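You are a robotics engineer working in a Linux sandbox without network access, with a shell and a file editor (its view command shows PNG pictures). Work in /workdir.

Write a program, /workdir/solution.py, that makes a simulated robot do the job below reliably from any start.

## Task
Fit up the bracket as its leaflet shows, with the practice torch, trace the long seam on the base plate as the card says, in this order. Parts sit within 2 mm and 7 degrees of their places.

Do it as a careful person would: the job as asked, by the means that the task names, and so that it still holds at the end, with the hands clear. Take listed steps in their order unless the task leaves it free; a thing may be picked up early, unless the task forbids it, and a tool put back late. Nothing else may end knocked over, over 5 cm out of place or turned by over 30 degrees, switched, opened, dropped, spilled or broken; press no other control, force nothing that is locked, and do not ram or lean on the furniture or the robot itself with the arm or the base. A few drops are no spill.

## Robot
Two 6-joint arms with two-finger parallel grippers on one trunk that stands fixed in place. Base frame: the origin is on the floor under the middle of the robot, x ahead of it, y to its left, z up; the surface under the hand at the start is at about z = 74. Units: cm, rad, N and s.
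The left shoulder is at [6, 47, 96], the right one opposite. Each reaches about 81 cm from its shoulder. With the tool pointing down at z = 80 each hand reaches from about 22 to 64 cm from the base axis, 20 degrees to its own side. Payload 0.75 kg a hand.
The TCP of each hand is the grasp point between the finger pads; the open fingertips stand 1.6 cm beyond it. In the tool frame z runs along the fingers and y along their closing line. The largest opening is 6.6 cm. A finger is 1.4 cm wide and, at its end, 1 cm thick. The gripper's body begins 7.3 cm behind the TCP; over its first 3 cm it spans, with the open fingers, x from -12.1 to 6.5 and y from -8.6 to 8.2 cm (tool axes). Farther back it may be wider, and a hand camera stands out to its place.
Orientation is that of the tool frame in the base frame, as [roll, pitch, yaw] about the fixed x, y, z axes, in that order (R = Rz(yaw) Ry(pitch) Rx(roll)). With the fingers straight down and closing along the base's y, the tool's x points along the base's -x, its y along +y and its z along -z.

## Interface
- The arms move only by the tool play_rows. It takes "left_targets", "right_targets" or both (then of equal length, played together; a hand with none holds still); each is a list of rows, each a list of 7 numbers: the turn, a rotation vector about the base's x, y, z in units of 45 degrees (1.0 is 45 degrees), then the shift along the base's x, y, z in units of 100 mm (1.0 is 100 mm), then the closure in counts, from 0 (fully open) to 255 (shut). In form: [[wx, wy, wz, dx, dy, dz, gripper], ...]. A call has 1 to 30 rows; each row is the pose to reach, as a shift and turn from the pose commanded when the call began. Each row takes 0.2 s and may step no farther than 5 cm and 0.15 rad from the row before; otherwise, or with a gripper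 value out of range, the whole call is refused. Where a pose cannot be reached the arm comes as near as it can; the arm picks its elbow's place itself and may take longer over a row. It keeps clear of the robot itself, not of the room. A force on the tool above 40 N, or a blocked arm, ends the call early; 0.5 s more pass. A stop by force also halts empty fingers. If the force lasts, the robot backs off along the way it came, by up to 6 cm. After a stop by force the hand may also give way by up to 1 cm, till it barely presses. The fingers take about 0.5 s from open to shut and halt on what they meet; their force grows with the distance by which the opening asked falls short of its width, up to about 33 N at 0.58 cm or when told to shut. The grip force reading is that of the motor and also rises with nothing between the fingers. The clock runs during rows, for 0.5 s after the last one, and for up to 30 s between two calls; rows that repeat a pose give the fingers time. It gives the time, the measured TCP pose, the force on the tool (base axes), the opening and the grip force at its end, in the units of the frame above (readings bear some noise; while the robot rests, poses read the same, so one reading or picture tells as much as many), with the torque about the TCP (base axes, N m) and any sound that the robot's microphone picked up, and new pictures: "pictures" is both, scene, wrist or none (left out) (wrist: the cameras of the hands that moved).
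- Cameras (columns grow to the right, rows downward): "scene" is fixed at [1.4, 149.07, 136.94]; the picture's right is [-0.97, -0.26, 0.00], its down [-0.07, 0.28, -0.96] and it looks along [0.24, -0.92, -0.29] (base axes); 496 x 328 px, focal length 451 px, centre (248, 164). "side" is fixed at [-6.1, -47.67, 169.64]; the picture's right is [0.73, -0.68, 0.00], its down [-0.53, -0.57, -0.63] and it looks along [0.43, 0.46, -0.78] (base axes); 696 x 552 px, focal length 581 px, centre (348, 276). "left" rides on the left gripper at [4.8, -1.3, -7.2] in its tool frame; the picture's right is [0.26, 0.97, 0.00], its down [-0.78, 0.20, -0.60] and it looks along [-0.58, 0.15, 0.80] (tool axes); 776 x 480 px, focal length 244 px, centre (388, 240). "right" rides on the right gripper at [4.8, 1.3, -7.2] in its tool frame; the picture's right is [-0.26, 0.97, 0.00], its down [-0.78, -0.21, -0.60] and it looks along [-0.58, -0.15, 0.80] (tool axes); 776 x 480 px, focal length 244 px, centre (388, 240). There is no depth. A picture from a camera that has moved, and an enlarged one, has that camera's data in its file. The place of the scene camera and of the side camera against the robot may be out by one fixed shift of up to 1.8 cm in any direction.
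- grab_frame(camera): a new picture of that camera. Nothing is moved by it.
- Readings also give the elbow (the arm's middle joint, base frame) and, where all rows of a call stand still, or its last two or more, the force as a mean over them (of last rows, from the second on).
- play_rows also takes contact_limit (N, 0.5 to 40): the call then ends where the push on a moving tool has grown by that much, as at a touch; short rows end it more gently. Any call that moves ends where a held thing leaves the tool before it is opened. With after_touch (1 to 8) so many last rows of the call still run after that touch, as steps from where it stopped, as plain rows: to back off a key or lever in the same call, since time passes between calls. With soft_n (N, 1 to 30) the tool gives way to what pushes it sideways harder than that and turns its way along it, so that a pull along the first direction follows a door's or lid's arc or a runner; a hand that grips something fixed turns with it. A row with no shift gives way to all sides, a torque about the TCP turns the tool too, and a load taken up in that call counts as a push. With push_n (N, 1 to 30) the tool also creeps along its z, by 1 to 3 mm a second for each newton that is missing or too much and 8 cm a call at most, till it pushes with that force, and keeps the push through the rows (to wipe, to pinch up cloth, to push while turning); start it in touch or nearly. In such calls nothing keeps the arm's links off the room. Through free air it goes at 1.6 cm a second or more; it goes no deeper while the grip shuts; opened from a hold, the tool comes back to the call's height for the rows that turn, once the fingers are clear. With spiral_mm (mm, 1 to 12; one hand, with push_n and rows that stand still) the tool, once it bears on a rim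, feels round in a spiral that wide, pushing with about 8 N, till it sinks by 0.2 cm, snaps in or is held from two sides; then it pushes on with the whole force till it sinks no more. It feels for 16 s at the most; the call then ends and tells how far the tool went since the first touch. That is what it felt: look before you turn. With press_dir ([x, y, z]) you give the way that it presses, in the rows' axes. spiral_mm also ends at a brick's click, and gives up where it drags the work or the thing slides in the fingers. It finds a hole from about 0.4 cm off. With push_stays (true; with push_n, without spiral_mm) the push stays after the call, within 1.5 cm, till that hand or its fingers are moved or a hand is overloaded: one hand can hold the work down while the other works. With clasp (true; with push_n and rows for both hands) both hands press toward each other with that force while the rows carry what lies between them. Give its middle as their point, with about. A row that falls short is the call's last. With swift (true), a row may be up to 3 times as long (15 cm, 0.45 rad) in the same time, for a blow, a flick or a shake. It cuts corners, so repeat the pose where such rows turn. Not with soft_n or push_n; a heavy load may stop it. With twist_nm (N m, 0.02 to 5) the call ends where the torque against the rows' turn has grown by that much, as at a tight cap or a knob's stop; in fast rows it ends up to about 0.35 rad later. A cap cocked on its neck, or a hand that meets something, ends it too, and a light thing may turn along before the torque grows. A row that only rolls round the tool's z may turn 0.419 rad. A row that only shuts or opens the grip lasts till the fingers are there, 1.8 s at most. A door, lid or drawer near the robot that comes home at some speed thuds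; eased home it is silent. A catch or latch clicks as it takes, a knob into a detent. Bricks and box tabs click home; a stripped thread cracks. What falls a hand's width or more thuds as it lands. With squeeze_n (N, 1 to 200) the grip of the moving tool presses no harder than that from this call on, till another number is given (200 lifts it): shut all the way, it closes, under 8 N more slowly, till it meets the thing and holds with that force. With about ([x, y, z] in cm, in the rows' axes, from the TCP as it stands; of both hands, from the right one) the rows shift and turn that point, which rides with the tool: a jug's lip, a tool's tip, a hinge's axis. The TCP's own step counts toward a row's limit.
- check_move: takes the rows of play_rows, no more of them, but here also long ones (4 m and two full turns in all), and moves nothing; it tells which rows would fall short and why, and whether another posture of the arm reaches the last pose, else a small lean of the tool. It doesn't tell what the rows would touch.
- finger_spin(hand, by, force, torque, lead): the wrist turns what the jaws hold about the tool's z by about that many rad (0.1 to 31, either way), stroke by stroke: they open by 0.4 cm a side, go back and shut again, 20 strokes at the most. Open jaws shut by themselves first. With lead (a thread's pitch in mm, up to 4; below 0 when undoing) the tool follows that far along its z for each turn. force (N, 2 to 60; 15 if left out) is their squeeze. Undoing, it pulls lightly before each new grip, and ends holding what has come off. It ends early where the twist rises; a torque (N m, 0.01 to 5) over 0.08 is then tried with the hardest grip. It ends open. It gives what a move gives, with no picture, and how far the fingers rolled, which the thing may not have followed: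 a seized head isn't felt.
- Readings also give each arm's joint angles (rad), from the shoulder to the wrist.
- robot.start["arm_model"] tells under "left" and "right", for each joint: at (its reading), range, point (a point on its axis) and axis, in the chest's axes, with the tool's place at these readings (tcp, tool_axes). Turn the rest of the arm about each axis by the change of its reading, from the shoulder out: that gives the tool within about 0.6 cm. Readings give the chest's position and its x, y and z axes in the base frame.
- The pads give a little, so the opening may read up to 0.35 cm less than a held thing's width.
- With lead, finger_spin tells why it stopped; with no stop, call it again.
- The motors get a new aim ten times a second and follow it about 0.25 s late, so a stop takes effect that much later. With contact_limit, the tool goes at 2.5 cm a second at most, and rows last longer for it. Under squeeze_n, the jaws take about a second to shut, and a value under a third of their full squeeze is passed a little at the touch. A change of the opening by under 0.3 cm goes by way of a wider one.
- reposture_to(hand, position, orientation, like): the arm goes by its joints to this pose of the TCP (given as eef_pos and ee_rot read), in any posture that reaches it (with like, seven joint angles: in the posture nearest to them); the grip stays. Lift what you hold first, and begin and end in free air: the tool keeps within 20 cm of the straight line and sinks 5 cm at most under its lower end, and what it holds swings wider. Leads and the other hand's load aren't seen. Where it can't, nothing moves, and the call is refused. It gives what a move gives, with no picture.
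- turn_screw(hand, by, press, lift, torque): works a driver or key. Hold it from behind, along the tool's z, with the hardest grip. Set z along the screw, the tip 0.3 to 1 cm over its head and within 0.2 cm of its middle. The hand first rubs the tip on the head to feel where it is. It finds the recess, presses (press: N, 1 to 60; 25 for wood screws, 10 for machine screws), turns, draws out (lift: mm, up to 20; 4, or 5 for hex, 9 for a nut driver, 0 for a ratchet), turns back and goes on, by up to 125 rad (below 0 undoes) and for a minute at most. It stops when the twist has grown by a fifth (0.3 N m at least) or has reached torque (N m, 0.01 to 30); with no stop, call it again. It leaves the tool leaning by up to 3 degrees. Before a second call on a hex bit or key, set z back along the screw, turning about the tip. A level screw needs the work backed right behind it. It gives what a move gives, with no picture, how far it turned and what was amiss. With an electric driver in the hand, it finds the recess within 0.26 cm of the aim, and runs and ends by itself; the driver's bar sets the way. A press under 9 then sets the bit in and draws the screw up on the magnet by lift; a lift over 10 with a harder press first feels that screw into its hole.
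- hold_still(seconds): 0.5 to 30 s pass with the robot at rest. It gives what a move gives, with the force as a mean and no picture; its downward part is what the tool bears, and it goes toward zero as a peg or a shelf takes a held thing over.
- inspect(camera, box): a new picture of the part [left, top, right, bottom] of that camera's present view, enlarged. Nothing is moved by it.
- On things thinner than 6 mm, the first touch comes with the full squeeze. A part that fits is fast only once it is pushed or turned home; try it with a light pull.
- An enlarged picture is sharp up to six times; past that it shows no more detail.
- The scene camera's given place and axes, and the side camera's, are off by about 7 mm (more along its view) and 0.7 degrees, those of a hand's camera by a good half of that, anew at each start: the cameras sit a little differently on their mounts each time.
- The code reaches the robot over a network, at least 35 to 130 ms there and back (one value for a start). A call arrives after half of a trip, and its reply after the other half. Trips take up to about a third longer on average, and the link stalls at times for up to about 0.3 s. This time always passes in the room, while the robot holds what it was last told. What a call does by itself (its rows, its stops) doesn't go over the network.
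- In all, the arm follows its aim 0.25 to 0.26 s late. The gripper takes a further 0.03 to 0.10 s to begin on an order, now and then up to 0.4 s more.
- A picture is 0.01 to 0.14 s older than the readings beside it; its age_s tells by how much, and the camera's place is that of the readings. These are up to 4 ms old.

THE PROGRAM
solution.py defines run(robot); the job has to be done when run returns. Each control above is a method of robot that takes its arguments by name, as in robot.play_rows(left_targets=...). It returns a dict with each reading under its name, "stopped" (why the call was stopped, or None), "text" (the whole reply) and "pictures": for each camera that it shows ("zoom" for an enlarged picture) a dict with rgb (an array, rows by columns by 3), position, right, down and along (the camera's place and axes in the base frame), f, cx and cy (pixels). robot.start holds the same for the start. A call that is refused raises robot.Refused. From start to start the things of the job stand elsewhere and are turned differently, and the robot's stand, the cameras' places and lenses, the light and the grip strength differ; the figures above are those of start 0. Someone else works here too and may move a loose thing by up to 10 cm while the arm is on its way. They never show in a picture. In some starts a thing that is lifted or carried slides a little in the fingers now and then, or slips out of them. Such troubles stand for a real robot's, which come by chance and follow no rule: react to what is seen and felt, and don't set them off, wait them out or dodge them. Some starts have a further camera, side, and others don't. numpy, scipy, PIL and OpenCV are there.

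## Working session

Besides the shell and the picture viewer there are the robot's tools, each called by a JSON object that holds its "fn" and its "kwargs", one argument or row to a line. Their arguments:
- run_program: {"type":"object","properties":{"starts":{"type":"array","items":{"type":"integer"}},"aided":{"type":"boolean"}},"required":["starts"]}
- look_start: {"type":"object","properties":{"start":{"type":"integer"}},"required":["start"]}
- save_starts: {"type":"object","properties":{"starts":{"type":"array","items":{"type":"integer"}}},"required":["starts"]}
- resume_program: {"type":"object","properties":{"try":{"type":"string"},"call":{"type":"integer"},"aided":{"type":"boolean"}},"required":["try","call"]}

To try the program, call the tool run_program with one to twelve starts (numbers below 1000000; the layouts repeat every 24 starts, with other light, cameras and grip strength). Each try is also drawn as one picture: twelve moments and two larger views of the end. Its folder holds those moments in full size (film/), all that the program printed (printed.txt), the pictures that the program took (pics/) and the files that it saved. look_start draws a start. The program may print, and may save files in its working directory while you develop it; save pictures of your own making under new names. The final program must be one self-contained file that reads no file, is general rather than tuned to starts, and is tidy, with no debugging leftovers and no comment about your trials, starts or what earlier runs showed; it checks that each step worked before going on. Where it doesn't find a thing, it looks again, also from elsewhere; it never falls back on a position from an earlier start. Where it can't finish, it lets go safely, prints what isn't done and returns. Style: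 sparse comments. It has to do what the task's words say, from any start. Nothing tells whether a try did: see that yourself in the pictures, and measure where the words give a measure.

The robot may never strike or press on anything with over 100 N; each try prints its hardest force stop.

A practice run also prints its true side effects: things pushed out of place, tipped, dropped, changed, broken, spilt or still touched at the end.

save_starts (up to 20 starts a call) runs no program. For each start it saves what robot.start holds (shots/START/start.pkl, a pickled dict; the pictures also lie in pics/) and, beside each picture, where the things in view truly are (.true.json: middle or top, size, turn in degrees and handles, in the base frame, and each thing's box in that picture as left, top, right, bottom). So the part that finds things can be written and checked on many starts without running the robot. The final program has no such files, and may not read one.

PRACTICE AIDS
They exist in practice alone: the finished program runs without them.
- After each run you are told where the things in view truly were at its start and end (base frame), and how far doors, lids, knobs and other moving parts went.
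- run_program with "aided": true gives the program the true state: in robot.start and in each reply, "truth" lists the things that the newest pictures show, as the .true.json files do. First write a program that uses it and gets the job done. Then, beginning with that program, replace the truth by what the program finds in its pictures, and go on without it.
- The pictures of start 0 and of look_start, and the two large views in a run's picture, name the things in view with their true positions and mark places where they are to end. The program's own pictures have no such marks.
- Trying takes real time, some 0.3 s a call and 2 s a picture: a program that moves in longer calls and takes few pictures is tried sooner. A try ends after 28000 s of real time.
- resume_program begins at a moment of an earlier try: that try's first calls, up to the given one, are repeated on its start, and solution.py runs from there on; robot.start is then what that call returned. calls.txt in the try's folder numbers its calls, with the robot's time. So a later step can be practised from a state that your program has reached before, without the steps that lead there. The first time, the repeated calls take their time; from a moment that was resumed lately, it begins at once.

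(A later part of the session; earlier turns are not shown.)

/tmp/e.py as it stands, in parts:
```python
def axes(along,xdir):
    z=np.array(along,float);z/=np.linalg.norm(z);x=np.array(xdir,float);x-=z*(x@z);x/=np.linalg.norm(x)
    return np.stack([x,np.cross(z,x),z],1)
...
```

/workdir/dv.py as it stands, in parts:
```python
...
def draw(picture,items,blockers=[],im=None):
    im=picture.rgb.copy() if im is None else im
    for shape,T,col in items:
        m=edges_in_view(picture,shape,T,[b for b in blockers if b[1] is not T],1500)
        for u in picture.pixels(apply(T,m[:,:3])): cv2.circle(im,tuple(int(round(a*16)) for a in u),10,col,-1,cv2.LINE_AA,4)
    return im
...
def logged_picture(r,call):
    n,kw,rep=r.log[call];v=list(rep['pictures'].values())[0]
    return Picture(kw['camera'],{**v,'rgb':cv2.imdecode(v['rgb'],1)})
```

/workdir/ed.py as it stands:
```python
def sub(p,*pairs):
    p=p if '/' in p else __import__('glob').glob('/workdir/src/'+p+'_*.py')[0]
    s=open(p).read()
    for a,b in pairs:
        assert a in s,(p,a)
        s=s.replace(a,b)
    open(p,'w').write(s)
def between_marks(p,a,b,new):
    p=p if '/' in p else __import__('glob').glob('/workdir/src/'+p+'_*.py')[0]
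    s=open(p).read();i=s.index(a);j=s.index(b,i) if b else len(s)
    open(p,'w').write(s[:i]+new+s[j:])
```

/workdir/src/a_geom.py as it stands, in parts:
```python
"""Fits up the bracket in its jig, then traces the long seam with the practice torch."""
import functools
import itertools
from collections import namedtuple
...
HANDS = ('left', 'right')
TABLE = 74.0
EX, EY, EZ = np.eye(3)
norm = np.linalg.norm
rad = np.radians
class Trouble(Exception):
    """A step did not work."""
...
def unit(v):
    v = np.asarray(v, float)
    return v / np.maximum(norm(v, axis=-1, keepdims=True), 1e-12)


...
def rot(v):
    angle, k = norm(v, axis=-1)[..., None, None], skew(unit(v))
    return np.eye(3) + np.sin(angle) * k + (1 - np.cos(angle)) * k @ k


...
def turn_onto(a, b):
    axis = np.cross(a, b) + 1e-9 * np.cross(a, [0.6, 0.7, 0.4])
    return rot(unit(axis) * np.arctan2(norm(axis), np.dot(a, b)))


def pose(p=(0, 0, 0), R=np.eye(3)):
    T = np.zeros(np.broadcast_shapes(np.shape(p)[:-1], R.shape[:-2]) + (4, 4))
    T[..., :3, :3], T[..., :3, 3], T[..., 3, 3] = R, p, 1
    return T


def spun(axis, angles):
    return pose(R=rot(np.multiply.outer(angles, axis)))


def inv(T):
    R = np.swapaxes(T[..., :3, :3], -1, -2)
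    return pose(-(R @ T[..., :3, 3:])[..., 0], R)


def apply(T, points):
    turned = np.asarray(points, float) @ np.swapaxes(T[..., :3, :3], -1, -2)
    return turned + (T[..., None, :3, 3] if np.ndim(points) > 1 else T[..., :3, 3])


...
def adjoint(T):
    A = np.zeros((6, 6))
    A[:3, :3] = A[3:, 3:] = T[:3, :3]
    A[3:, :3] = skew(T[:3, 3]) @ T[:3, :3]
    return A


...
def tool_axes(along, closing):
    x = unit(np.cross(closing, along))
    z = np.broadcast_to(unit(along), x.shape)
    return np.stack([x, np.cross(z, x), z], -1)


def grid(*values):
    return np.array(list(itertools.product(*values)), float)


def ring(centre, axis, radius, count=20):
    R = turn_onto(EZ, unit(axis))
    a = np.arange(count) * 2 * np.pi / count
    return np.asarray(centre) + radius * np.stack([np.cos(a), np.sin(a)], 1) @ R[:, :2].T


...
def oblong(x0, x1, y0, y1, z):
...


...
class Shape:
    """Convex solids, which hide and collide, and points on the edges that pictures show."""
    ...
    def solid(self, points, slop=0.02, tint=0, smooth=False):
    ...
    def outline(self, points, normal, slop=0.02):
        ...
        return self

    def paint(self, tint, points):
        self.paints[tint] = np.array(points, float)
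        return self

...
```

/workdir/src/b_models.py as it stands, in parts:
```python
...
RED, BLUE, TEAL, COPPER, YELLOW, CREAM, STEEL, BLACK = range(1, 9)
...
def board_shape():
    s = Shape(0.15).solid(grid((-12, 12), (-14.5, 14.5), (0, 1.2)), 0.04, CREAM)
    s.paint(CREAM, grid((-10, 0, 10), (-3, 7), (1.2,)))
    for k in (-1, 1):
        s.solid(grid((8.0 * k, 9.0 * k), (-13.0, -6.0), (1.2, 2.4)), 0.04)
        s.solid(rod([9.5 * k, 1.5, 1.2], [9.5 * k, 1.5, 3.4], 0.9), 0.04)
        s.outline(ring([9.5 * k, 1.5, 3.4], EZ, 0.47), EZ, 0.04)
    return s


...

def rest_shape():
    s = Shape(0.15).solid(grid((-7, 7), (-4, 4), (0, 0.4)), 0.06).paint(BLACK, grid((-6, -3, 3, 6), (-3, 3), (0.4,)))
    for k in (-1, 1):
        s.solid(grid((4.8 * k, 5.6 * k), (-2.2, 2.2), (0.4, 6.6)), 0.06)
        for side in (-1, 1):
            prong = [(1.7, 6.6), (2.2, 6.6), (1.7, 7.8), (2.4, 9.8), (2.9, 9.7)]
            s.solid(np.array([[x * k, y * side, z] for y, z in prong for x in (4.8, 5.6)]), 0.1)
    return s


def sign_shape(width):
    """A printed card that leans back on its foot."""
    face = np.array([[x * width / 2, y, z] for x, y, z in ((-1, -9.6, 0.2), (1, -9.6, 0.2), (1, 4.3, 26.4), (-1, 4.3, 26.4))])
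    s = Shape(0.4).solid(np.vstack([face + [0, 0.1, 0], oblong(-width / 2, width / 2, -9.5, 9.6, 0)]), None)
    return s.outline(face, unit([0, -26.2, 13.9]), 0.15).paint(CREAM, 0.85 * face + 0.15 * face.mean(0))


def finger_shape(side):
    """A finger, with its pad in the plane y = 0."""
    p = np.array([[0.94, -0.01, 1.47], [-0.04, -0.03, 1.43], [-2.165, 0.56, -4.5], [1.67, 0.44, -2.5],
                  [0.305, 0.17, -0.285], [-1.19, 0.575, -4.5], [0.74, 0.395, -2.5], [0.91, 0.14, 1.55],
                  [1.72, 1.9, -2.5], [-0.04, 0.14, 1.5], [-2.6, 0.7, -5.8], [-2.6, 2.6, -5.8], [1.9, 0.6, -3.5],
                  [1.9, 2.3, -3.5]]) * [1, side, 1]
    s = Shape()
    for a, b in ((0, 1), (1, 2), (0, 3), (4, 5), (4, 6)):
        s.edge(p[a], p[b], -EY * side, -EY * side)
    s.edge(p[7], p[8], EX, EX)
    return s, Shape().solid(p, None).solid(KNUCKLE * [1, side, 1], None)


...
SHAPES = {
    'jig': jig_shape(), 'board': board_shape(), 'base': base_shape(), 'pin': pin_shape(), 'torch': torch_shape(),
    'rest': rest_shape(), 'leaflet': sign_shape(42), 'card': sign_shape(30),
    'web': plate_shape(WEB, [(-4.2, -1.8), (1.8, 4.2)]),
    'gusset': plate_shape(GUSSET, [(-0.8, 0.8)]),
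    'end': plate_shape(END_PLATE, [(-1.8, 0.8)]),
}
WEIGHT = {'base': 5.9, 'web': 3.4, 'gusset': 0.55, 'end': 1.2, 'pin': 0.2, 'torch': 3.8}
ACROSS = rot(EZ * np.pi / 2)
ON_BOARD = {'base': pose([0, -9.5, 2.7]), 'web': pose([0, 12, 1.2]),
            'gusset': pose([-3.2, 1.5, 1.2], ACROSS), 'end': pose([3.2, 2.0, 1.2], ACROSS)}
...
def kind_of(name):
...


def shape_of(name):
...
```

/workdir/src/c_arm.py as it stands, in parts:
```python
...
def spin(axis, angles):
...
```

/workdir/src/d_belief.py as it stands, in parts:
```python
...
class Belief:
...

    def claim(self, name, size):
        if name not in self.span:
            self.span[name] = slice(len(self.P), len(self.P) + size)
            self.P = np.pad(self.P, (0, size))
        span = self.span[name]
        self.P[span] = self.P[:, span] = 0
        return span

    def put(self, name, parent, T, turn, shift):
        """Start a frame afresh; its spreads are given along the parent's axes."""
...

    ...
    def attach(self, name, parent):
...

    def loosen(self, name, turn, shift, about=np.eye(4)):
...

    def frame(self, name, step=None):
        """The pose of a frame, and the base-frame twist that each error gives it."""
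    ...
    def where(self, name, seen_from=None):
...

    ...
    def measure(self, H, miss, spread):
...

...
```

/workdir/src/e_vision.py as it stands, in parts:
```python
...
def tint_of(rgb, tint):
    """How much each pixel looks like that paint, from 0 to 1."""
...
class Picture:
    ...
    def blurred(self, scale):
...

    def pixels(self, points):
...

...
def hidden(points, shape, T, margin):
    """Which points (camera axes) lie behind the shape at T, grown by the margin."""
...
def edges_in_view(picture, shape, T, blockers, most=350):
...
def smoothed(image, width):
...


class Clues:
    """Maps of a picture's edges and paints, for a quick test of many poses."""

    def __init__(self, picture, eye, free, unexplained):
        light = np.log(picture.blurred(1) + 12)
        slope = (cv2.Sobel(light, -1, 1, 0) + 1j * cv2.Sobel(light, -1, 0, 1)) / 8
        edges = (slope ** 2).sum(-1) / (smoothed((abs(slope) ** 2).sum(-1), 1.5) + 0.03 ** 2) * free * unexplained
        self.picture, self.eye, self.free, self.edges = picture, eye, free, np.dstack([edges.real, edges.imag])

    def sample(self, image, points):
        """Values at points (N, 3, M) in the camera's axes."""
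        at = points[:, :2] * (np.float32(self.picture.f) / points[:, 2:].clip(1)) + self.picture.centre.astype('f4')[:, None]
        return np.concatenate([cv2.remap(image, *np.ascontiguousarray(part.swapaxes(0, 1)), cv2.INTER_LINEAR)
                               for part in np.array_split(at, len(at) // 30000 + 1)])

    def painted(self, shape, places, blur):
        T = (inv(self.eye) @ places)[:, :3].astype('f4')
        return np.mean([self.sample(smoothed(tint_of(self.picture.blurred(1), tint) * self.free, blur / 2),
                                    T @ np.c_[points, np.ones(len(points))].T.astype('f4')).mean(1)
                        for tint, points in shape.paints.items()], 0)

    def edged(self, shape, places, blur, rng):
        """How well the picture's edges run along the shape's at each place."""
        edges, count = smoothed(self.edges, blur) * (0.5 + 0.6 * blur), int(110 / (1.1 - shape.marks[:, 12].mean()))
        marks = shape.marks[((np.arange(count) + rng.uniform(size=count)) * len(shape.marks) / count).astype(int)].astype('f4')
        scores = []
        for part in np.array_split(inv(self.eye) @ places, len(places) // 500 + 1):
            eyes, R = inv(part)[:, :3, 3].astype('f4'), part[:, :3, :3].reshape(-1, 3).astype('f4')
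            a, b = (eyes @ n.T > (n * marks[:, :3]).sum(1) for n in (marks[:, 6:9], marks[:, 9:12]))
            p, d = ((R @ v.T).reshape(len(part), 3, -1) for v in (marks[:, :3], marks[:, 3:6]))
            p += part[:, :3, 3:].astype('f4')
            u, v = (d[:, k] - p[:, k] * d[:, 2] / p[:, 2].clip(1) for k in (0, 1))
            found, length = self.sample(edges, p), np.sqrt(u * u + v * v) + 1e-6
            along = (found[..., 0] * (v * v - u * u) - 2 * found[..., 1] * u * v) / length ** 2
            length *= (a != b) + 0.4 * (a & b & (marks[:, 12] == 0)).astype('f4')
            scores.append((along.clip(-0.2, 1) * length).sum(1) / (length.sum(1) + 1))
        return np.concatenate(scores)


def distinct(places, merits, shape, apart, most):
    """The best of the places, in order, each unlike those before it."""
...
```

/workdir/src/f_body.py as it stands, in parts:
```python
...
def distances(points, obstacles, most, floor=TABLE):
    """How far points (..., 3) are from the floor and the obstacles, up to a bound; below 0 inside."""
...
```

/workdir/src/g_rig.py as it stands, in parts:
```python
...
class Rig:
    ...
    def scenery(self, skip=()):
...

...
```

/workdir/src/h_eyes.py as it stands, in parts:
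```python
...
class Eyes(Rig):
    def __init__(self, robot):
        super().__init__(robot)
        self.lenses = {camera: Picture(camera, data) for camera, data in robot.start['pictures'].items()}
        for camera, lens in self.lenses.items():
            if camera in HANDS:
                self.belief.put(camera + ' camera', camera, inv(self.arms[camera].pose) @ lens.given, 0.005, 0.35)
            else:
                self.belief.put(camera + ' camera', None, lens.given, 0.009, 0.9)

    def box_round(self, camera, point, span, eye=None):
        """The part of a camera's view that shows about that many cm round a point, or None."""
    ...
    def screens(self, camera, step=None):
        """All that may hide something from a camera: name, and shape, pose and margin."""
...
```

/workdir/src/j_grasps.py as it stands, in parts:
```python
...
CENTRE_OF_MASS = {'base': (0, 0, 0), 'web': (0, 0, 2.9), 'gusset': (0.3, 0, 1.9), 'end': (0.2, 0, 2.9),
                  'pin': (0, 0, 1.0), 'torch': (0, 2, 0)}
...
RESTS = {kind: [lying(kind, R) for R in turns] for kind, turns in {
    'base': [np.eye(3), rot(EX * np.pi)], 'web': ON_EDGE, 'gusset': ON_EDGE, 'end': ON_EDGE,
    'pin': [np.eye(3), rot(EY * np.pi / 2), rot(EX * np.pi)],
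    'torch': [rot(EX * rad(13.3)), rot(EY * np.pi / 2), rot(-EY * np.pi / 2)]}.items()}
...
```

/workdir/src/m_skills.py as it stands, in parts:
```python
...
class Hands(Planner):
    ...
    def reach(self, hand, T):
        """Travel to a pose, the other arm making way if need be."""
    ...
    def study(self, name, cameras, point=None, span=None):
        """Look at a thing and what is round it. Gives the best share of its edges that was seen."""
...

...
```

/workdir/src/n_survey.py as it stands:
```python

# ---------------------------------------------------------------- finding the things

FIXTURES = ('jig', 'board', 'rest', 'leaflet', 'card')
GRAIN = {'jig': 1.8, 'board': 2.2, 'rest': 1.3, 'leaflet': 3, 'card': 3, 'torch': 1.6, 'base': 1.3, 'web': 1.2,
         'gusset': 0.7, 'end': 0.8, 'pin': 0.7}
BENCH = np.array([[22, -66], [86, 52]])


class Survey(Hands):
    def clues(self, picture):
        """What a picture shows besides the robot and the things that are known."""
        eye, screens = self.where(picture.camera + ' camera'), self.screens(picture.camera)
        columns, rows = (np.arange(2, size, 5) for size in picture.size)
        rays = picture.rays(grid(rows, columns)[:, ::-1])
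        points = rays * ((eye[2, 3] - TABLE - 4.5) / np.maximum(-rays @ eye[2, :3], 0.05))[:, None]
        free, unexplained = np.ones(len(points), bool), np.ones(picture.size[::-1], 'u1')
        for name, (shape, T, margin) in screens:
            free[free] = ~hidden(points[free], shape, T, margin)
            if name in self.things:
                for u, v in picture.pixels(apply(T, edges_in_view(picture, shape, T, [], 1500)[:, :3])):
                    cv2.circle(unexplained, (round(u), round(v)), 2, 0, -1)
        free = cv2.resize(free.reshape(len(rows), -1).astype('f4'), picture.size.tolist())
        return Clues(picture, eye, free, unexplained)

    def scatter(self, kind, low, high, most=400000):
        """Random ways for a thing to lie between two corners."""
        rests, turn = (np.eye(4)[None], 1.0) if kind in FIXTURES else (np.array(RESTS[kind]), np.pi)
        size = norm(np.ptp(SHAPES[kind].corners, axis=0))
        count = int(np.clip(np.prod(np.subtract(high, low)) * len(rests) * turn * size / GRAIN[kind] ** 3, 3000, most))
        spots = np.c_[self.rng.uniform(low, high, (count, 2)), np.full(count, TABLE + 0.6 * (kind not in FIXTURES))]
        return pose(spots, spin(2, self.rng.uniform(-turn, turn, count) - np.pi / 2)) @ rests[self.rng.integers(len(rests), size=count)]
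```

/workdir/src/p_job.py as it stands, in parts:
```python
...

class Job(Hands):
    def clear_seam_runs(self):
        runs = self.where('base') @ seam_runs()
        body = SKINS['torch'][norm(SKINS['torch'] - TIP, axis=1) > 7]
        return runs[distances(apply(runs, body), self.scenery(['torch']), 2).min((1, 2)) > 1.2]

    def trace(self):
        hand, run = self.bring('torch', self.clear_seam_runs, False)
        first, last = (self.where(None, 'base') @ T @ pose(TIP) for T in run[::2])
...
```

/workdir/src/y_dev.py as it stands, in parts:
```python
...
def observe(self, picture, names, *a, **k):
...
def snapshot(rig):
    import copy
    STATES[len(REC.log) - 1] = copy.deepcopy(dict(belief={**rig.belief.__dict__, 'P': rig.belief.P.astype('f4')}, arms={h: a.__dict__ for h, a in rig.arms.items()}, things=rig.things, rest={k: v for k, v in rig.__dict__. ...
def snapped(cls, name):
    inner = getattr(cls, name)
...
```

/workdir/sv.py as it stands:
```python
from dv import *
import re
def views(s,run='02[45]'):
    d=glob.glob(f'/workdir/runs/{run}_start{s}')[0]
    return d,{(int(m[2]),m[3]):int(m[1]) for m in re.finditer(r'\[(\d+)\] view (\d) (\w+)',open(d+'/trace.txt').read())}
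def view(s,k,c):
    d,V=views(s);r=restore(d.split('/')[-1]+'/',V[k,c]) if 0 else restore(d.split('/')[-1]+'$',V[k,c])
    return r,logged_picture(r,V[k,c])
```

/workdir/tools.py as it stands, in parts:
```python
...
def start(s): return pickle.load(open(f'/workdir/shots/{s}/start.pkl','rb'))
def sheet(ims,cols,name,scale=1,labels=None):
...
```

View /tmp/a.png

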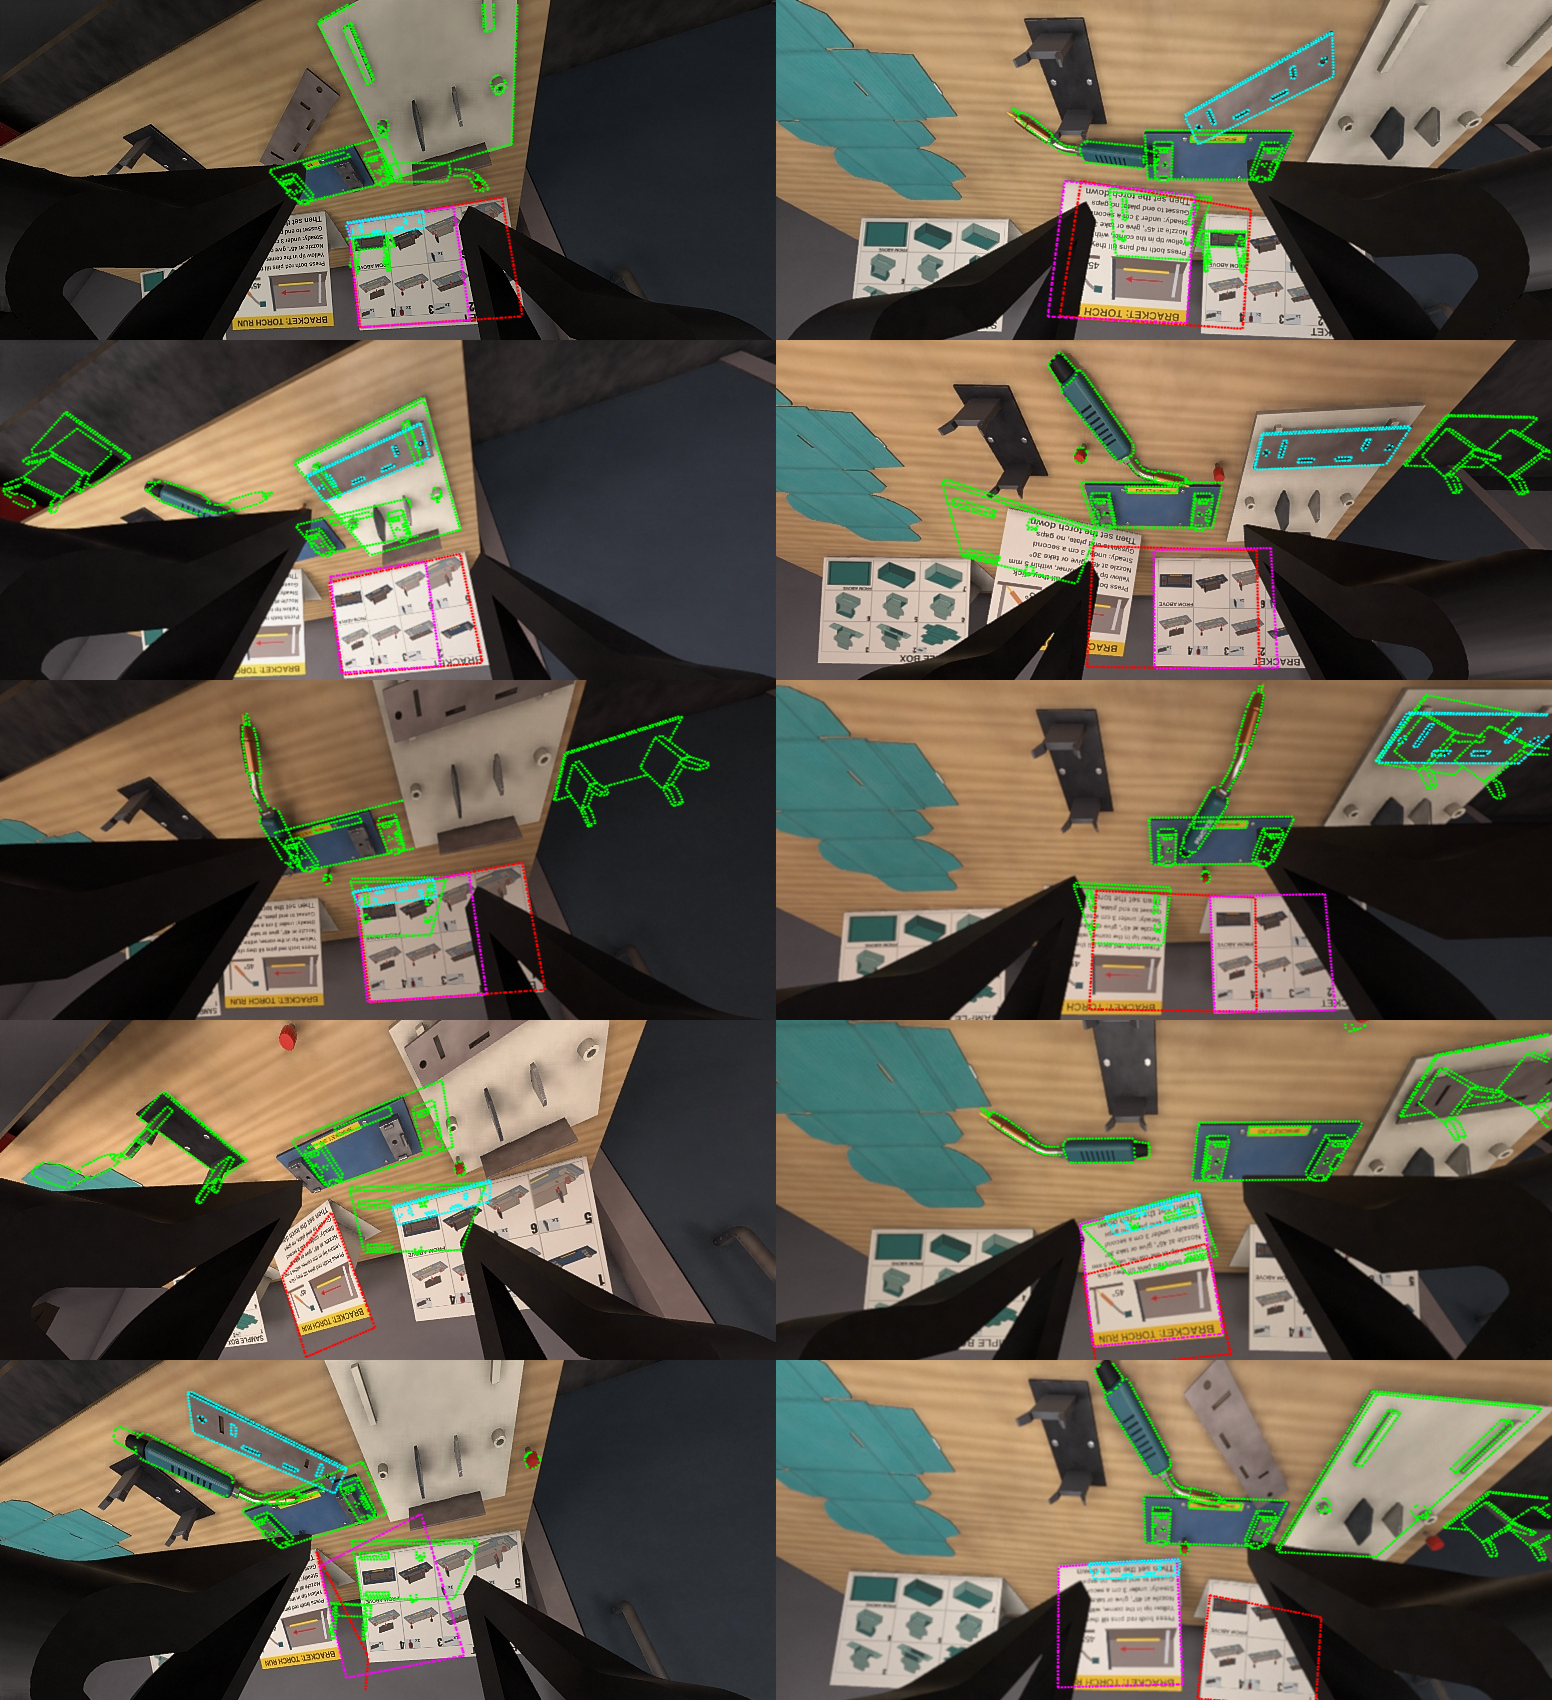

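```bash
cd /workdir && python3 - <<'EOF'
from ed import *
between_marks('b','def rest_shape():','def finger_shape(side):','''def rest_shape():
    s = Shape(0.15).solid(grid((-4, 4), (-7, 7), (0, 0.4)), 0.06)
    for k in (-1, 1):
        s.solid(grid((-2.2, 2.2), (4.8 * k, 5.6 * k), (0.4, 6.6)), 0.06)
        for side in (-1, 1):
            prong = [(1.7, 6.6), (2.2, 6.6), (1.7, 7.8), (2.4, 9.8), (2.9, 9.7)]
            s.solid(np.array([[x * side, y * k, z] for x, z in prong for y in (4.8, 5.6)]), 0.1)
    return s.paint(BLACK, oblong(-3, 3, -5.5, 5.5, 0.4)).paint(-BLACK, ring([0, 0, 0], EZ, 10, 6) * [0.8, 1, 1])


def sign_shape(width):
    """A printed card that leans back on its foot."""
    def face(across, up):
        return np.array([[x * width / 2, -9.6 + 13.9 * y, 0.2 + 26.2 * y] for x, y in grid(across, up)])

    s = Shape(0.4).solid(np.vstack([face((-1, 1), (0, 1)) + 0.1 * EY, oblong(-width / 2, width / 2, -9.5, 9.6, 0)]), None)
    s.outline(face((-1, 1), (0, 1))[[0, 1, 3, 2]], unit([0, -26.2, 13.9]), 0.15)
    s.paint(CREAM, face((-0.85, 0, 0.85), (0.08, 0.45, 0.8))).paint(-CREAM, face((-1.12, -0.4, 0.4, 1.12), (-0.1, 1.08)))
    return s.paint(YELLOW if width < 40 else -YELLOW, face((-0.9, -0.3, 0.3, 0.9), (0.9, 0.97)))


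''')
sub('b',("    s.paint(CREAM, grid((-10, 0, 10), (-3, 7), (1.2,)))\n","    s.paint(CREAM, grid((-10, 0, 10), (-3, 7), (1.2,))).paint(-CREAM, ring([0, 0, 0], EZ, 19, 8))\n"))
sub('a',("    def paint(self, tint, points):\n",'    def paint(self, tint, points):\n        """Points that show a tint, or do not where it is negative."""\n'))
between_marks('e','class Clues:',None,'''class Clues:
    """Maps of a picture's edges and paints, for a quick test of many poses."""

    def __init__(self, picture, eye, free, unexplained):
        light = np.log(picture.blurred(1) + 12)
        slope = (cv2.Sobel(light, -1, 1, 0) + 1j * cv2.Sobel(light, -1, 0, 1)) / 8
        edges = (slope ** 2).sum(-1) / (smoothed((abs(slope) ** 2).sum(-1), 1.5) + 0.03 ** 2) * free * unexplained
        self.picture, self.eye, self.free, self.edges = picture, eye, free, np.dstack([edges.real, edges.imag, free])
        self.tint = functools.cache(lambda tint: tint_of(picture.blurred(1), tint))

    def blur(self, places, step):
        return max(0.5 * step * self.picture.f / norm(places[:, :3, 3].mean(0) - self.eye[:3, 3]), 1.2)

    def sample(self, image, points):
        """Values at points (N, 3, M) in the camera's axes."""
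        at = points[:, :2] * (np.float32(self.picture.f) / points[:, 2:].clip(1)) + self.picture.centre.astype('f4')[:, None]
        return np.concatenate([cv2.remap(image, *np.ascontiguousarray(part.swapaxes(0, 1)), cv2.INTER_LINEAR)
                               for part in np.array_split(at, len(at) // 30000 + 1)])

    def painted(self, shape, places, step):
        """How well the picture's paints suit the shape at each place; what it does not show counts a little."""
        T, result = (inv(self.eye) @ places)[:, :3].astype('f4'), 1
        for tint, points in shape.paints.items():
            image = smoothed(((self.tint(tint) if tint > 0 else 1 - self.tint(-tint)) - 0.4) * self.free, self.blur(places, step) / 2)
            result = result * (0.46 + 0.9 * self.sample(image, T @ np.c_[points, np.ones(len(points))].T.astype('f4')).mean(1))
        return result ** len(shape.paints) ** -0.5

    def edged(self, shape, places, step, rng):
        """The same for its edges."""
        blur, count = self.blur(places, step), int(110 / (1.1 - shape.marks[:, 12].mean()))
        edges = smoothed(self.edges, blur) * np.float32([0.5 + 0.6 * blur, 0.5 + 0.6 * blur, 1])
        marks = shape.marks[((np.arange(count) + rng.uniform(size=count)) * len(shape.marks) / count).astype(int)].astype('f4')
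        scores = []
        for part in np.array_split(inv(self.eye) @ places, len(places) // 500 + 1):
            eyes, R = inv(part)[:, :3, 3].astype('f4'), part[:, :3, :3].reshape(-1, 3).astype('f4')
            a, b = (eyes @ n.T > (n * marks[:, :3]).sum(1) for n in (marks[:, 6:9], marks[:, 9:12]))
            p, d = ((R @ v.T).reshape(len(part), 3, -1) for v in (marks[:, :3], marks[:, 3:6]))
            p += part[:, :3, 3:].astype('f4')
            u, v = (d[:, k] - p[:, k] * d[:, 2] / p[:, 2].clip(1) for k in (0, 1))
            found, length = self.sample(edges, p), np.sqrt(u * u + v * v) + 1e-6
            along = (found[..., 0] * (v * v - u * u) - 2 * found[..., 1] * u * v) / length ** 2 + 0.25 * (1 - found[..., 2])
            length *= (a != b) + 0.4 * (a & b & (marks[:, 12] == 0)).astype('f4')
            scores.append((along.clip(-0.2, 1) * length).sum(1) / (length.sum(1) + 1))
        return np.concatenate(scores)


def distinct(places, merits, points, apart, most):
    """The best of the places, in order, each with one of the points well away from where those before have it."""
    points, chosen, merits = apply(places, points), [], merits.copy()
    while len(chosen) < most and merits.max() > 0:
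        chosen.append(merits.argmax())
        merits[norm(points - points[chosen[-1]], axis=-1).max(1) < apart] = 0
    return np.array(chosen, int)


def search(views, kind, places, step, rng):
    """Climb from the likeliest of many places. Gives unlike poses and their merits, the best first."""
    shape, loose = SHAPES[kind], kind not in FIXTURES
    size = norm(np.ptp(shape.corners, axis=0))
    points = np.array([[0, 0, -2], [0, 0, 2.4]]) if kind == 'pin' else np.eye(3) * size / 2
    jitter = np.array([loose * 1.5 / size, loose * 1.5 / size, 2 / size, 1, 1, loose * (len(views) > 1)]) * step / 2
    paint = np.mean([view.painted(shape, places, step) for view in views], 0)
    places = places[np.argsort(-paint)[:min(40000, (paint > 0.6 * paint.max()).sum())]]

    def merits(tries, step):
        return np.mean([view.edged(shape, tries, step, rng) * view.painted(shape, tries, step) for view in views], 0) + 0.2

    merit = merits(places, step)
    for most, shrink in ((150, 1), (100, 0.8), (60, 0.6), (40, 0.45), (30, 0.35), (20, 0.25), (20, 0.2)):
        top = np.argsort(-merit)[:3000]
        places = places[top][distinct(places[top], merit[top], points, step, most)]
        twists = rng.normal(size=(len(places), 40, 6)) * jitter * shrink * (np.arange(40) > 0)[:, None]
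        tries = pose(places[:, None, :3, 3] + twists[..., 3:], rot(twists[..., :3]) @ places[:, None, :3, :3])
        merit = merits(tries.reshape(-1, 4, 4), step * shrink).reshape(tries.shape[:2])
        places, merit = tries[np.arange(len(tries)), merit.argmax(1)], merit.max(1)
    best = distinct(places, merit, points, 2 * step, 10)
    return places[best], merit[best] - 0.2
''')
sub('b',("WEIGHT = {","FIXTURES = ('jig', 'card', 'leaflet', 'board', 'rest')\nWEIGHT = {"))
sub('d',("    def claim(self, name, size):",'''    def saved(self):
        return copy.deepcopy(vars(self))

    def restore(self, state):
        vars(self).update(copy.deepcopy(state))

    def claim(self, name, size):'''))
sub('a',("import functools\n","import copy\nimport functools\n"))
open('src/n_survey.py','w').write('''

# ---------------------------------------------------------------- finding the things

PARTS = ('web', 'end', 'gusset', 'torch', 'base', 'pin 0', 'pin 1')
GRAIN = {'jig': 1.8, 'board': 2.2, 'rest': 1.3, 'leaflet': 3, 'card': 3, 'torch': 1.6, 'base': 1.3, 'web': 1.2,
         'gusset': 0.7, 'end': 0.8, 'pin': 0.7}
HALF_TURNS = np.concatenate([spun(EZ, [0, np.pi]), spun(EZ, [0, np.pi]) @ spun(EX, np.pi)])
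# Where each hand's camera goes, and the point that it looks at.
LOOKOUTS = [{'left': ([17, 12, 119], [44, -2, 74]), 'right': ([17, -20, 119], [43, -14, 74])},
            {'left': ([20, 26, 116], [46, 22, 74]), 'right': ([24, -8, 116], [48, 8, 74])},
            {'left': ([20, 4, 116], [60, -20, 78]), 'right': ([20, -36, 116], [52, -38, 78])},
            {'left': ([42, 34, 116], [52, 12, 74]), 'right': ([40, -44, 116], [48, -24, 74])},
            {'left': ([32, 10, 112], [58, 8, 74]), 'right': ([16, -24, 110], [34, -12, 74])}]


class Survey(Hands):
    def go_to_lookout(self, hand, eye, target):
        along = unit(np.subtract(target, eye))
        camera = pose(eye, tool_axes(along, np.cross(along, np.cross(EZ, along)))) @ spun(EX, rad(-27))
        self.reach(hand, camera @ self.where(hand, hand + ' camera'))

    def clues(self, picture):
        """What a picture shows besides the robot and the things that are known."""
        eye = self.where(picture.camera + ' camera')
        columns, rows = (np.arange(2, size, 5) for size in picture.size)
        rays = picture.rays(grid(rows, columns)[:, ::-1])
        points = rays * ((eye[2, 3] - TABLE - 4.5) / np.maximum(-rays @ eye[2, :3], 0.05))[:, None]
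        free, unexplained = np.ones(len(points), bool), np.ones(picture.size[::-1], 'u1')
        for name, (shape, T, margin) in self.screens(picture.camera):
            free[free] = ~hidden(points[free], shape, T, margin)
            if name in self.things:
                for u, v in picture.pixels(apply(T, edges_in_view(picture, shape, T, [], 1500)[:, :3])):
                    cv2.circle(unexplained, (round(u), round(v)), 2, 0, -1)
        free = cv2.resize(free.reshape(len(rows), -1).astype('f4'), picture.size.tolist())
        return Clues(picture, eye, free, unexplained)

    def scatter(self, kind, low, high, step):
        """Random ways for a thing to lie with its middle in a box, clear of what is known."""
        rests, turn = (np.eye(4)[None], 1.0) if kind in FIXTURES else (np.array(RESTS[kind]), np.pi)
        size = norm(np.ptp(SHAPES[kind].corners, axis=0))
        count = int(np.clip(np.prod(np.subtract(high, low)[:2]) * len(rests) * turn * size / step ** 3, 8000, 300000))
        places = pose(self.rng.uniform(low, high, (count, 3)), spin(2, self.rng.uniform(-turn, turn, count) - np.pi / 2))
        places = places @ rests[self.rng.integers(len(rests), size=count)]
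        return places[self.overlap(kind, places) < 0.6]

    def overlap(self, kind, places):
        """How deep a thing's middle would lie in another, or how near to its twin's."""
        middles = apply(places, SHAPES[kind].corners.mean(0))
        twins = [norm(middles - self.outline(name).mean(0), axis=-1) for name in self.things if kind_of(name) == kind]
        return np.max([-distances(middles, self.scenery(), 0, 0)] + [2.3 - apart for apart in twins], 0)

    def close_ups(self, name, T, cameras):
        corners = apply(T, shape_of(name).corners)
        boxes = {camera: self.box_round(camera, corners.mean(0), np.ptp(corners, axis=0).max() + 6) for camera in cameras}
        return [self.picture(camera, box) for camera, box in boxes.items() if box]

    def start_at(self, name, T, camera):
        """Believe a thing to be about where that camera seems to see it."""
        kind, eye, belief = kind_of(name), camera + ' camera', self.belief
        seen = inv(self.where(eye)) @ T
        belief.put(name, eye, seen, 0.08, GRAIN[kind] / 2.5)
        belief.loosen(name, 0, [0, 0, 2], pose(R=seen[:3, :3].T @ turn_onto(EZ, unit(seen[:3, 3]))))
        belief.attach(name, None)
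        level = (adjoint(pose(-T[:3, 3])) @ belief.frame(name)[1])[[0, 1, 5]]
        belief.measure(level, np.zeros(3), np.array([1e-3, 1e-3, 0.02] if kind in FIXTURES else [0.3, 0.3, 1]))

    def adopt(self, name, options, pictures):
        """Keep the pose that the pictures bear out best, if two of them do."""
        before, best = self.belief.saved(), (0, None)
        for T in options if len(pictures) > 1 else []:
            self.start_at(name, T, pictures[0].camera)
            shares = sorted(self.observe(picture, [name]).get(name, 0) for picture in pictures)
            note('trial', name, self.where(name)[:3, 3], self.where(name)[2, :3], np.array(shares))
            if shares[-2] >= 0.5 and sum(shares) > best[0] and self.overlap(kind_of(name), self.where(name)[None]) < 0.3:
                best = sum(shares), self.belief.saved()
            self.belief.restore(before)
        if best[0]:
            self.belief.restore(best[1])
            self.things.append(name)
        return best[0] > 0

    def find(self, name, overviews, cameras):
        """Search the overviews for a thing, then close-ups of the likeliest spots."""
        kind, lift = kind_of(name), 0 if name in FIXTURES else 1.2
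        step, far = GRAIN[kind], 90 if name in ('leaflet', 'card') else 72
        places = self.scatter(kind, [22, -66, TABLE], [far, 52, TABLE + lift], step)
        places, merits = search([self.clues(picture) for picture in overviews], kind, places, step, self.rng)
        note('search', name, [(T[:2, 3].round().tolist(), round(float(m), 2)) for T, m in zip(places, merits)][:5])
        middle = [SHAPES[kind].corners.mean(0)]
        for T in places[distinct(places, merits - max(0.2, 0.6 * merits[0]), middle, 2 * step, 3)]:
            pictures, options = self.close_ups(name, T, cameras), [T]
            if lift and pictures:
                spot = np.r_[apply(T, CENTRE_OF_MASS[kind])[:2], TABLE + 1.4]
                near = self.scatter(kind, spot - [1.5, 1.5, 1.4], spot + [1.5, 1.5, 1.4], step / 2)
                options, fine = search([self.clues(picture) for picture in pictures], kind, near, step / 2, self.rng)
                note('fine', fine)
                options = options[fine >= 0.8 * fine[0]][:3]
            if self.adopt(name, options, pictures):
                return True
        return False

    def find_on_board(self, name, cameras):
        if name not in ON_BOARD or 'board' not in self.things:
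            return False
        options = self.where('board') @ ON_BOARD[name] @ HALF_TURNS[:{'base': 4, 'web': 1}.get(name, 2)]
        if not self.adopt(name, options, self.close_ups(name, options[0], cameras)):
            return False
        self.belief.attach(name, 'board')
        return True

    def forget(self, name):
        self.things.remove(name)
        for child in [child for child in self.things if self.belief.parent[child] == name]:
            self.belief.attach(child, None)

    def survey(self):
        """Look over the table, from one pair of lookouts after another, till each thing is known or seen anew."""
        doubted, wanted = [name for name in self.things if name != 'jig'], FIXTURES + PARTS
        for lookouts in LOOKOUTS:
            for hand in HANDS:
                self.go_to_lookout(hand, *lookouts[hand])
            overviews = [self.picture(camera) for camera in self.lenses if camera != 'scene']
            for picture in overviews[1::-1]:
                if 'jig' not in self.things:
                    self.find('jig', [picture], sorted(self.lenses, key=lambda camera: camera != picture.camera))
            shares = [self.observe(picture, self.things) for picture in overviews]
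            overviews = [picture for picture, found in zip(overviews, shares) if max(found.values(), default=0) >= 0.5]
            cameras = [picture.camera for picture in overviews]
            for name in list(doubted):
                share = self.study(name, cameras)
                if share is not None:
                    doubted.remove(name)
                    if share < 0.5:
                        self.forget(name)
            for name in wanted if len(cameras) > 1 else []:
                if name not in self.things and not self.find_on_board(name, cameras):
                    self.find(name, overviews, cameras)
            if not doubted and set(wanted) <= set(self.things):
                return
        missing = [name for name in ('jig',) + PARTS if name not in self.things]
        if missing:
            raise Trouble('not found: ' + ', '.join(missing))
''')
sub('p',("class Job(Hands):","class Job(Survey):"))
sub('h',("self.lenses = {camera: Picture(camera, data) for camera, data in robot.start['pictures'].items()}","pictures = robot.start['pictures']\n        self.lenses = {camera: Picture(camera, pictures[camera]) for camera in HANDS + ('side', 'scene') if camera in pictures}"))
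EOF
cat > s1.py <<'EOF'
from sv import *
import time,sys,dv
def note(*a): print('   ',*a) if a[0] in sys.argv[2:] else 0
dv.note=note
ims=[]
for s in map(int,sys.argv[1].split(',')):
    d,V=views(s);r=restore(d.split('/')[-1]+'$',V[1,'left'],Survey);P={c:logged_picture(r,V[1,c]) for c in r.lenses}
    del r.lenses['scene']
    if s%2: del r.lenses['side']
    r.picture=lambda c,box=None:P[c];r.go_to_lookout=lambda *a:0;dv.LOOKOUTS=LOOKOUTS[:1]
    t=time.time()
    try: r.survey()
    except Trouble as e: print(e)
    print(s,f'{time.time()-t:.0f}s missing',set(FIXTURES+PARTS)-set(r.things))
    for c in HANDS: ims.append(draw(P[c],[(shape_of(n),r.where(n,c+' camera'),(0,255,0)) for n in r.things])[:340])
sheet(ims,2,'/tmp/a.png')
EOF
python3 s1.py 0,1,2,3,5 search
```

```text
    search jig [([51.0, -12.0], 0.56), ([51.0, -18.0], 0.4), ([51.0, -7.0], 0.36), ([50.0, -12.0], 0.24), ([51.0, -25.0], 0.23)]
    search card [([70.0, -33.0], 0.35), ([72.0, -20.0], 0.15), ([68.0, -39.0], 0.15), ([68.0, -45.0], 0.14), ([69.0, -33.0], 0.13)]
    search leaflet [([80.0, 7.0], 0.45), ([79.0, -4.0], 0.25), ([81.0, 18.0], 0.24), ([78.0, -14.0], 0.2), ([76.0, -13.0], 0.19)]
    search board [([41.0, 16.0], 0.41), ([37.0, 19.0], 0.18), ([36.0, 16.0], 0.17), ([38.0, 21.0], 0.15), ([38.0, 16.0], 0.15)]
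    search rest [([37.0, -38.0], 0.35), ([37.0, -39.0], 0.21), ([40.0, -38.0], 0.18), ([38.0, 36.0], 0.16), ([47.0, -38.0], 0.15)]
    search torch [([50.0, -33.0], 0.35), ([50.0, -33.0], 0.34), ([51.0, -34.0], 0.34), ([49.0, -33.0], 0.3), ([40.0, -61.0], 0.17)]
    search base [([39.0, -9.0], 0.56), ([39.0, -9.0], 0.51), ([39.0, -9.0], 0.51), ([39.0, -9.0], 0.49), ([69.0, -3.0], 0.35)]
    search pin 0 [([61.0, 22.0], 0.28), ([62.0, 22.0], 0.28), ([65.0, 22.0], 0.27), ([64.0, 22.0], 0.27), ([28.0, 26.0], 0.27)]
    search pin 1 [([62.0, 22.0], 0.29), ([63.0, 22.0], 0.29), ([61.0, 22.0], 0.27), ([28.0, 26.0], 0.27), ([62.0, 22.0], 0.27)]
not found: pin 0, pin 1
0 60s missing {'pin 0', 'pin 1'}
    search jig [([54.0, -24.0], 0.55), ([53.0, -30.0], 0.33), ([54.0, -20.0], 0.31), ([54.0, -24.0], 0.25), ([54.0, -30.0], 0.24)]
    search card [([71.0, -45.0], 0.21), ([71.0, -45.0], 0.13), ([75.0, -46.0], 0.12), ([47.0, 7.0], 0.11), ([85.0, 11.0], 0.1)]
    search leaflet [([86.0, -4.0], 0.47), ([85.0, -14.0], 0.28), ([86.0, 7.0], 0.27), ([84.0, -13.0], 0.22), ([48.0, -4.0], 0.21)]
    search board [([51.0, 5.0], 0.5), ([61.0, 6.0], 0.21), ([50.0, 4.0], 0.2), ([49.0, 8.0], 0.2), ([53.0, 5.0], 0.19)]
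    search rest [([42.0, -48.0], 0.33), ([38.0, 26.0], 0.18), ([42.0, -47.0], 0.18), ([21.0, -41.0], 0.17), ([53.0, 26.0], 0.16)]
    search web [([40.0, 5.0], 0.73), ([41.0, 2.0], 0.73), ([39.0, 4.0], 0.71), ([41.0, 2.0], 0.71), ([40.0, 8.0], 0.7)]
    search torch [([39.0, -32.0], 0.4), ([38.0, -32.0], 0.33), ([40.0, -33.0], 0.31), ([39.0, -32.0], 0.17), ([39.0, -32.0], 0.15)]
    search pin 0 [([44.0, -36.0], 0.41), ([44.0, -36.0], 0.41), ([43.0, -35.0], 0.4), ([47.0, -12.0], 0.35), ([24.0, -64.0], 0.34)]
    search pin 1 [([44.0, -36.0], 0.41), ([43.0, -36.0], 0.41), ([43.0, -35.0], 0.4), ([46.0, -37.0], 0.39), ([44.0, -36.0], 0.39)]
not found: pin 0, pin 1
1 46s missing {'pin 0', 'pin 1'}
    search jig [([52.0, -11.0], 0.46), ([53.0, -17.0], 0.29), ([52.0, -6.0], 0.27), ([53.0, -1.0], 0.22), ([51.0, -5.0], 0.19)]
    search card [([76.0, -35.0], 0.3), ([77.0, -23.0], 0.19), ([73.0, -37.0], 0.16), ([78.0, 7.0], 0.16), ([79.0, 18.0], 0.14)]
    search leaflet [([78.0, 13.0], 0.4), ([78.0, 2.0], 0.27), ([78.0, -8.0], 0.27), ([78.0, 24.0], 0.23), ([80.0, -7.0], 0.2)]
    search board [([42.0, 23.0], 0.45), ([49.0, 23.0], 0.27), ([31.0, 23.0], 0.23), ([40.0, 24.0], 0.21), ([41.0, 23.0], 0.18)]
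    search rest [([37.0, -33.0], 0.49), ([41.0, -33.0], 0.21), ([37.0, -34.0], 0.21), ([37.0, -35.0], 0.18), ([27.0, -33.0], 0.17)]
    search torch [([45.0, -13.0], 0.49), ([45.0, -14.0], 0.28), ([34.0, -65.0], 0.15), ([33.0, -62.0], 0.12), ([36.0, -65.0], 0.12)]
    search pin 0 [([59.0, -11.0], 0.56), ([59.0, -11.0], 0.36), ([50.0, 7.0], 0.31), ([22.0, -66.0], 0.23), ([49.0, 7.0], 0.2)]
    search pin 1 [([50.0, 7.0], 0.3), ([22.0, -67.0], 0.22), ([22.0, -65.0], 0.22), ([25.0, -65.0], 0.16), ([50.0, 7.0], 0.15)]
2 28s missing set()
    search jig [([46.0, -3.0], 0.52), ([46.0, -8.0], 0.27), ([46.0, 1.0], 0.23), ([43.0, -3.0], 0.21), ([46.0, -7.0], 0.19)]
    search card [([70.0, -26.0], 0.42), ([69.0, -27.0], 0.16), ([76.0, 13.0], 0.15), ([76.0, 24.0], 0.15), ([68.0, -21.0], 0.14)]
    search leaflet [([76.0, 19.0], 0.28), ([75.0, 8.0], 0.17), ([74.0, 1.0], 0.15), ([71.0, -3.0], 0.15), ([74.0, -12.0], 0.15)]
    search board [([45.0, 26.0], 0.26), ([40.0, 25.0], 0.18), ([47.0, 24.0], 0.17), ([72.0, -2.0], 0.17), ([42.0, 29.0], 0.17)]
    search rest [([32.0, -27.0], 0.45), ([34.0, -27.0], 0.22), ([29.0, -27.0], 0.19), ([42.0, -27.0], 0.18), ([39.0, -28.0], 0.18)]
    search web [([40.0, 21.0], 0.59), ([33.0, 20.0], 0.57), ([40.0, 21.0], 0.57), ([34.0, 21.0], 0.55), ([34.0, 21.0], 0.54)]
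    search torch [([45.0, -34.0], 0.41), ([43.0, -34.0], 0.38), ([45.0, -34.0], 0.36), ([43.0, -32.0], 0.31), ([36.0, -63.0], 0.23)]
    search base [([62.0, -27.0], 0.47), ([60.0, -24.0], 0.46), ([62.0, -26.0], 0.46), ([61.0, -24.0], 0.45), ([61.0, -28.0], 0.45)]
    search pin 0 [([27.0, 0.0], 0.43), ([27.0, -0.0], 0.39), ([27.0, 0.0], 0.36), ([56.0, 16.0], 0.3), ([57.0, 16.0], 0.29)]
    search pin 1 [([27.0, 0.0], 0.41), ([28.0, -0.0], 0.38), ([27.0, 0.0], 0.37), ([28.0, -1.0], 0.36), ([59.0, 16.0], 0.29)]
not found: torch, pin 0, pin 1
3 46s missing {'pin 0', 'torch', 'pin 1'}
    search jig [([53.0, -12.0], 0.61), ([53.0, -19.0], 0.34), ([53.0, -8.0], 0.33), ([54.0, -11.0], 0.27), ([51.0, -18.0], 0.23)]
    search jig [([46.0, -8.0], 0.37), ([47.0, -16.0], 0.23), ([46.0, -5.0], 0.22), ([46.0, 2.0], 0.21), ([47.0, -14.0], 0.2)]
    search card [([74.0, -33.0], 0.29), ([75.0, -27.0], 0.17), ([71.0, -35.0], 0.16), ([81.0, 14.0], 0.16), ([77.0, -50.0], 0.14)]
    search leaflet [([80.0, 9.0], 0.4), ([78.0, -5.0], 0.26), ([79.0, 3.0], 0.24), ([77.0, -12.0], 0.23), ([81.0, 19.0], 0.21)]
    search board [([45.0, 15.0], 0.41), ([35.0, 16.0], 0.22), ([42.0, 18.0], 0.21), ([47.0, 16.0], 0.2), ([42.0, 18.0], 0.17)]
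    search rest [([36.0, -37.0], 0.57), ([35.0, -33.0], 0.2), ([35.0, -33.0], 0.2), ([46.0, -37.0], 0.19), ([36.0, -41.0], 0.19)]
    search web [([32.0, -12.0], 0.68), ([32.0, -11.0], 0.68), ([36.0, -16.0], 0.68), ([35.0, -9.0], 0.66), ([34.0, -9.0], 0.65)]
    search torch [([35.0, -26.0], 0.52), ([34.0, -25.0], 0.36), ([38.0, -69.0], 0.24), ([36.0, -69.0], 0.21), ([38.0, -66.0], 0.2)]
    search base [([37.0, -11.0], 0.8), ([37.0, -11.0], 0.79), ([37.0, -11.0], 0.75), ([37.0, -11.0], 0.71), ([35.0, -12.0], 0.52)]
    search pin 0 [([51.0, 29.0], 0.64), ([52.0, 30.0], 0.54), ([51.0, 30.0], 0.52), ([53.0, 30.0], 0.44), ([51.0, 29.0], 0.43)]
    search pin 1 [([57.0, -18.0], 0.32), ([56.0, -19.0], 0.32), ([58.0, -18.0], 0.31), ([56.0, -19.0], 0.3), ([56.0, -19.0], 0.3)]
not found: web, pin 1
5 34s missing {'web', 'pin 1'}
```

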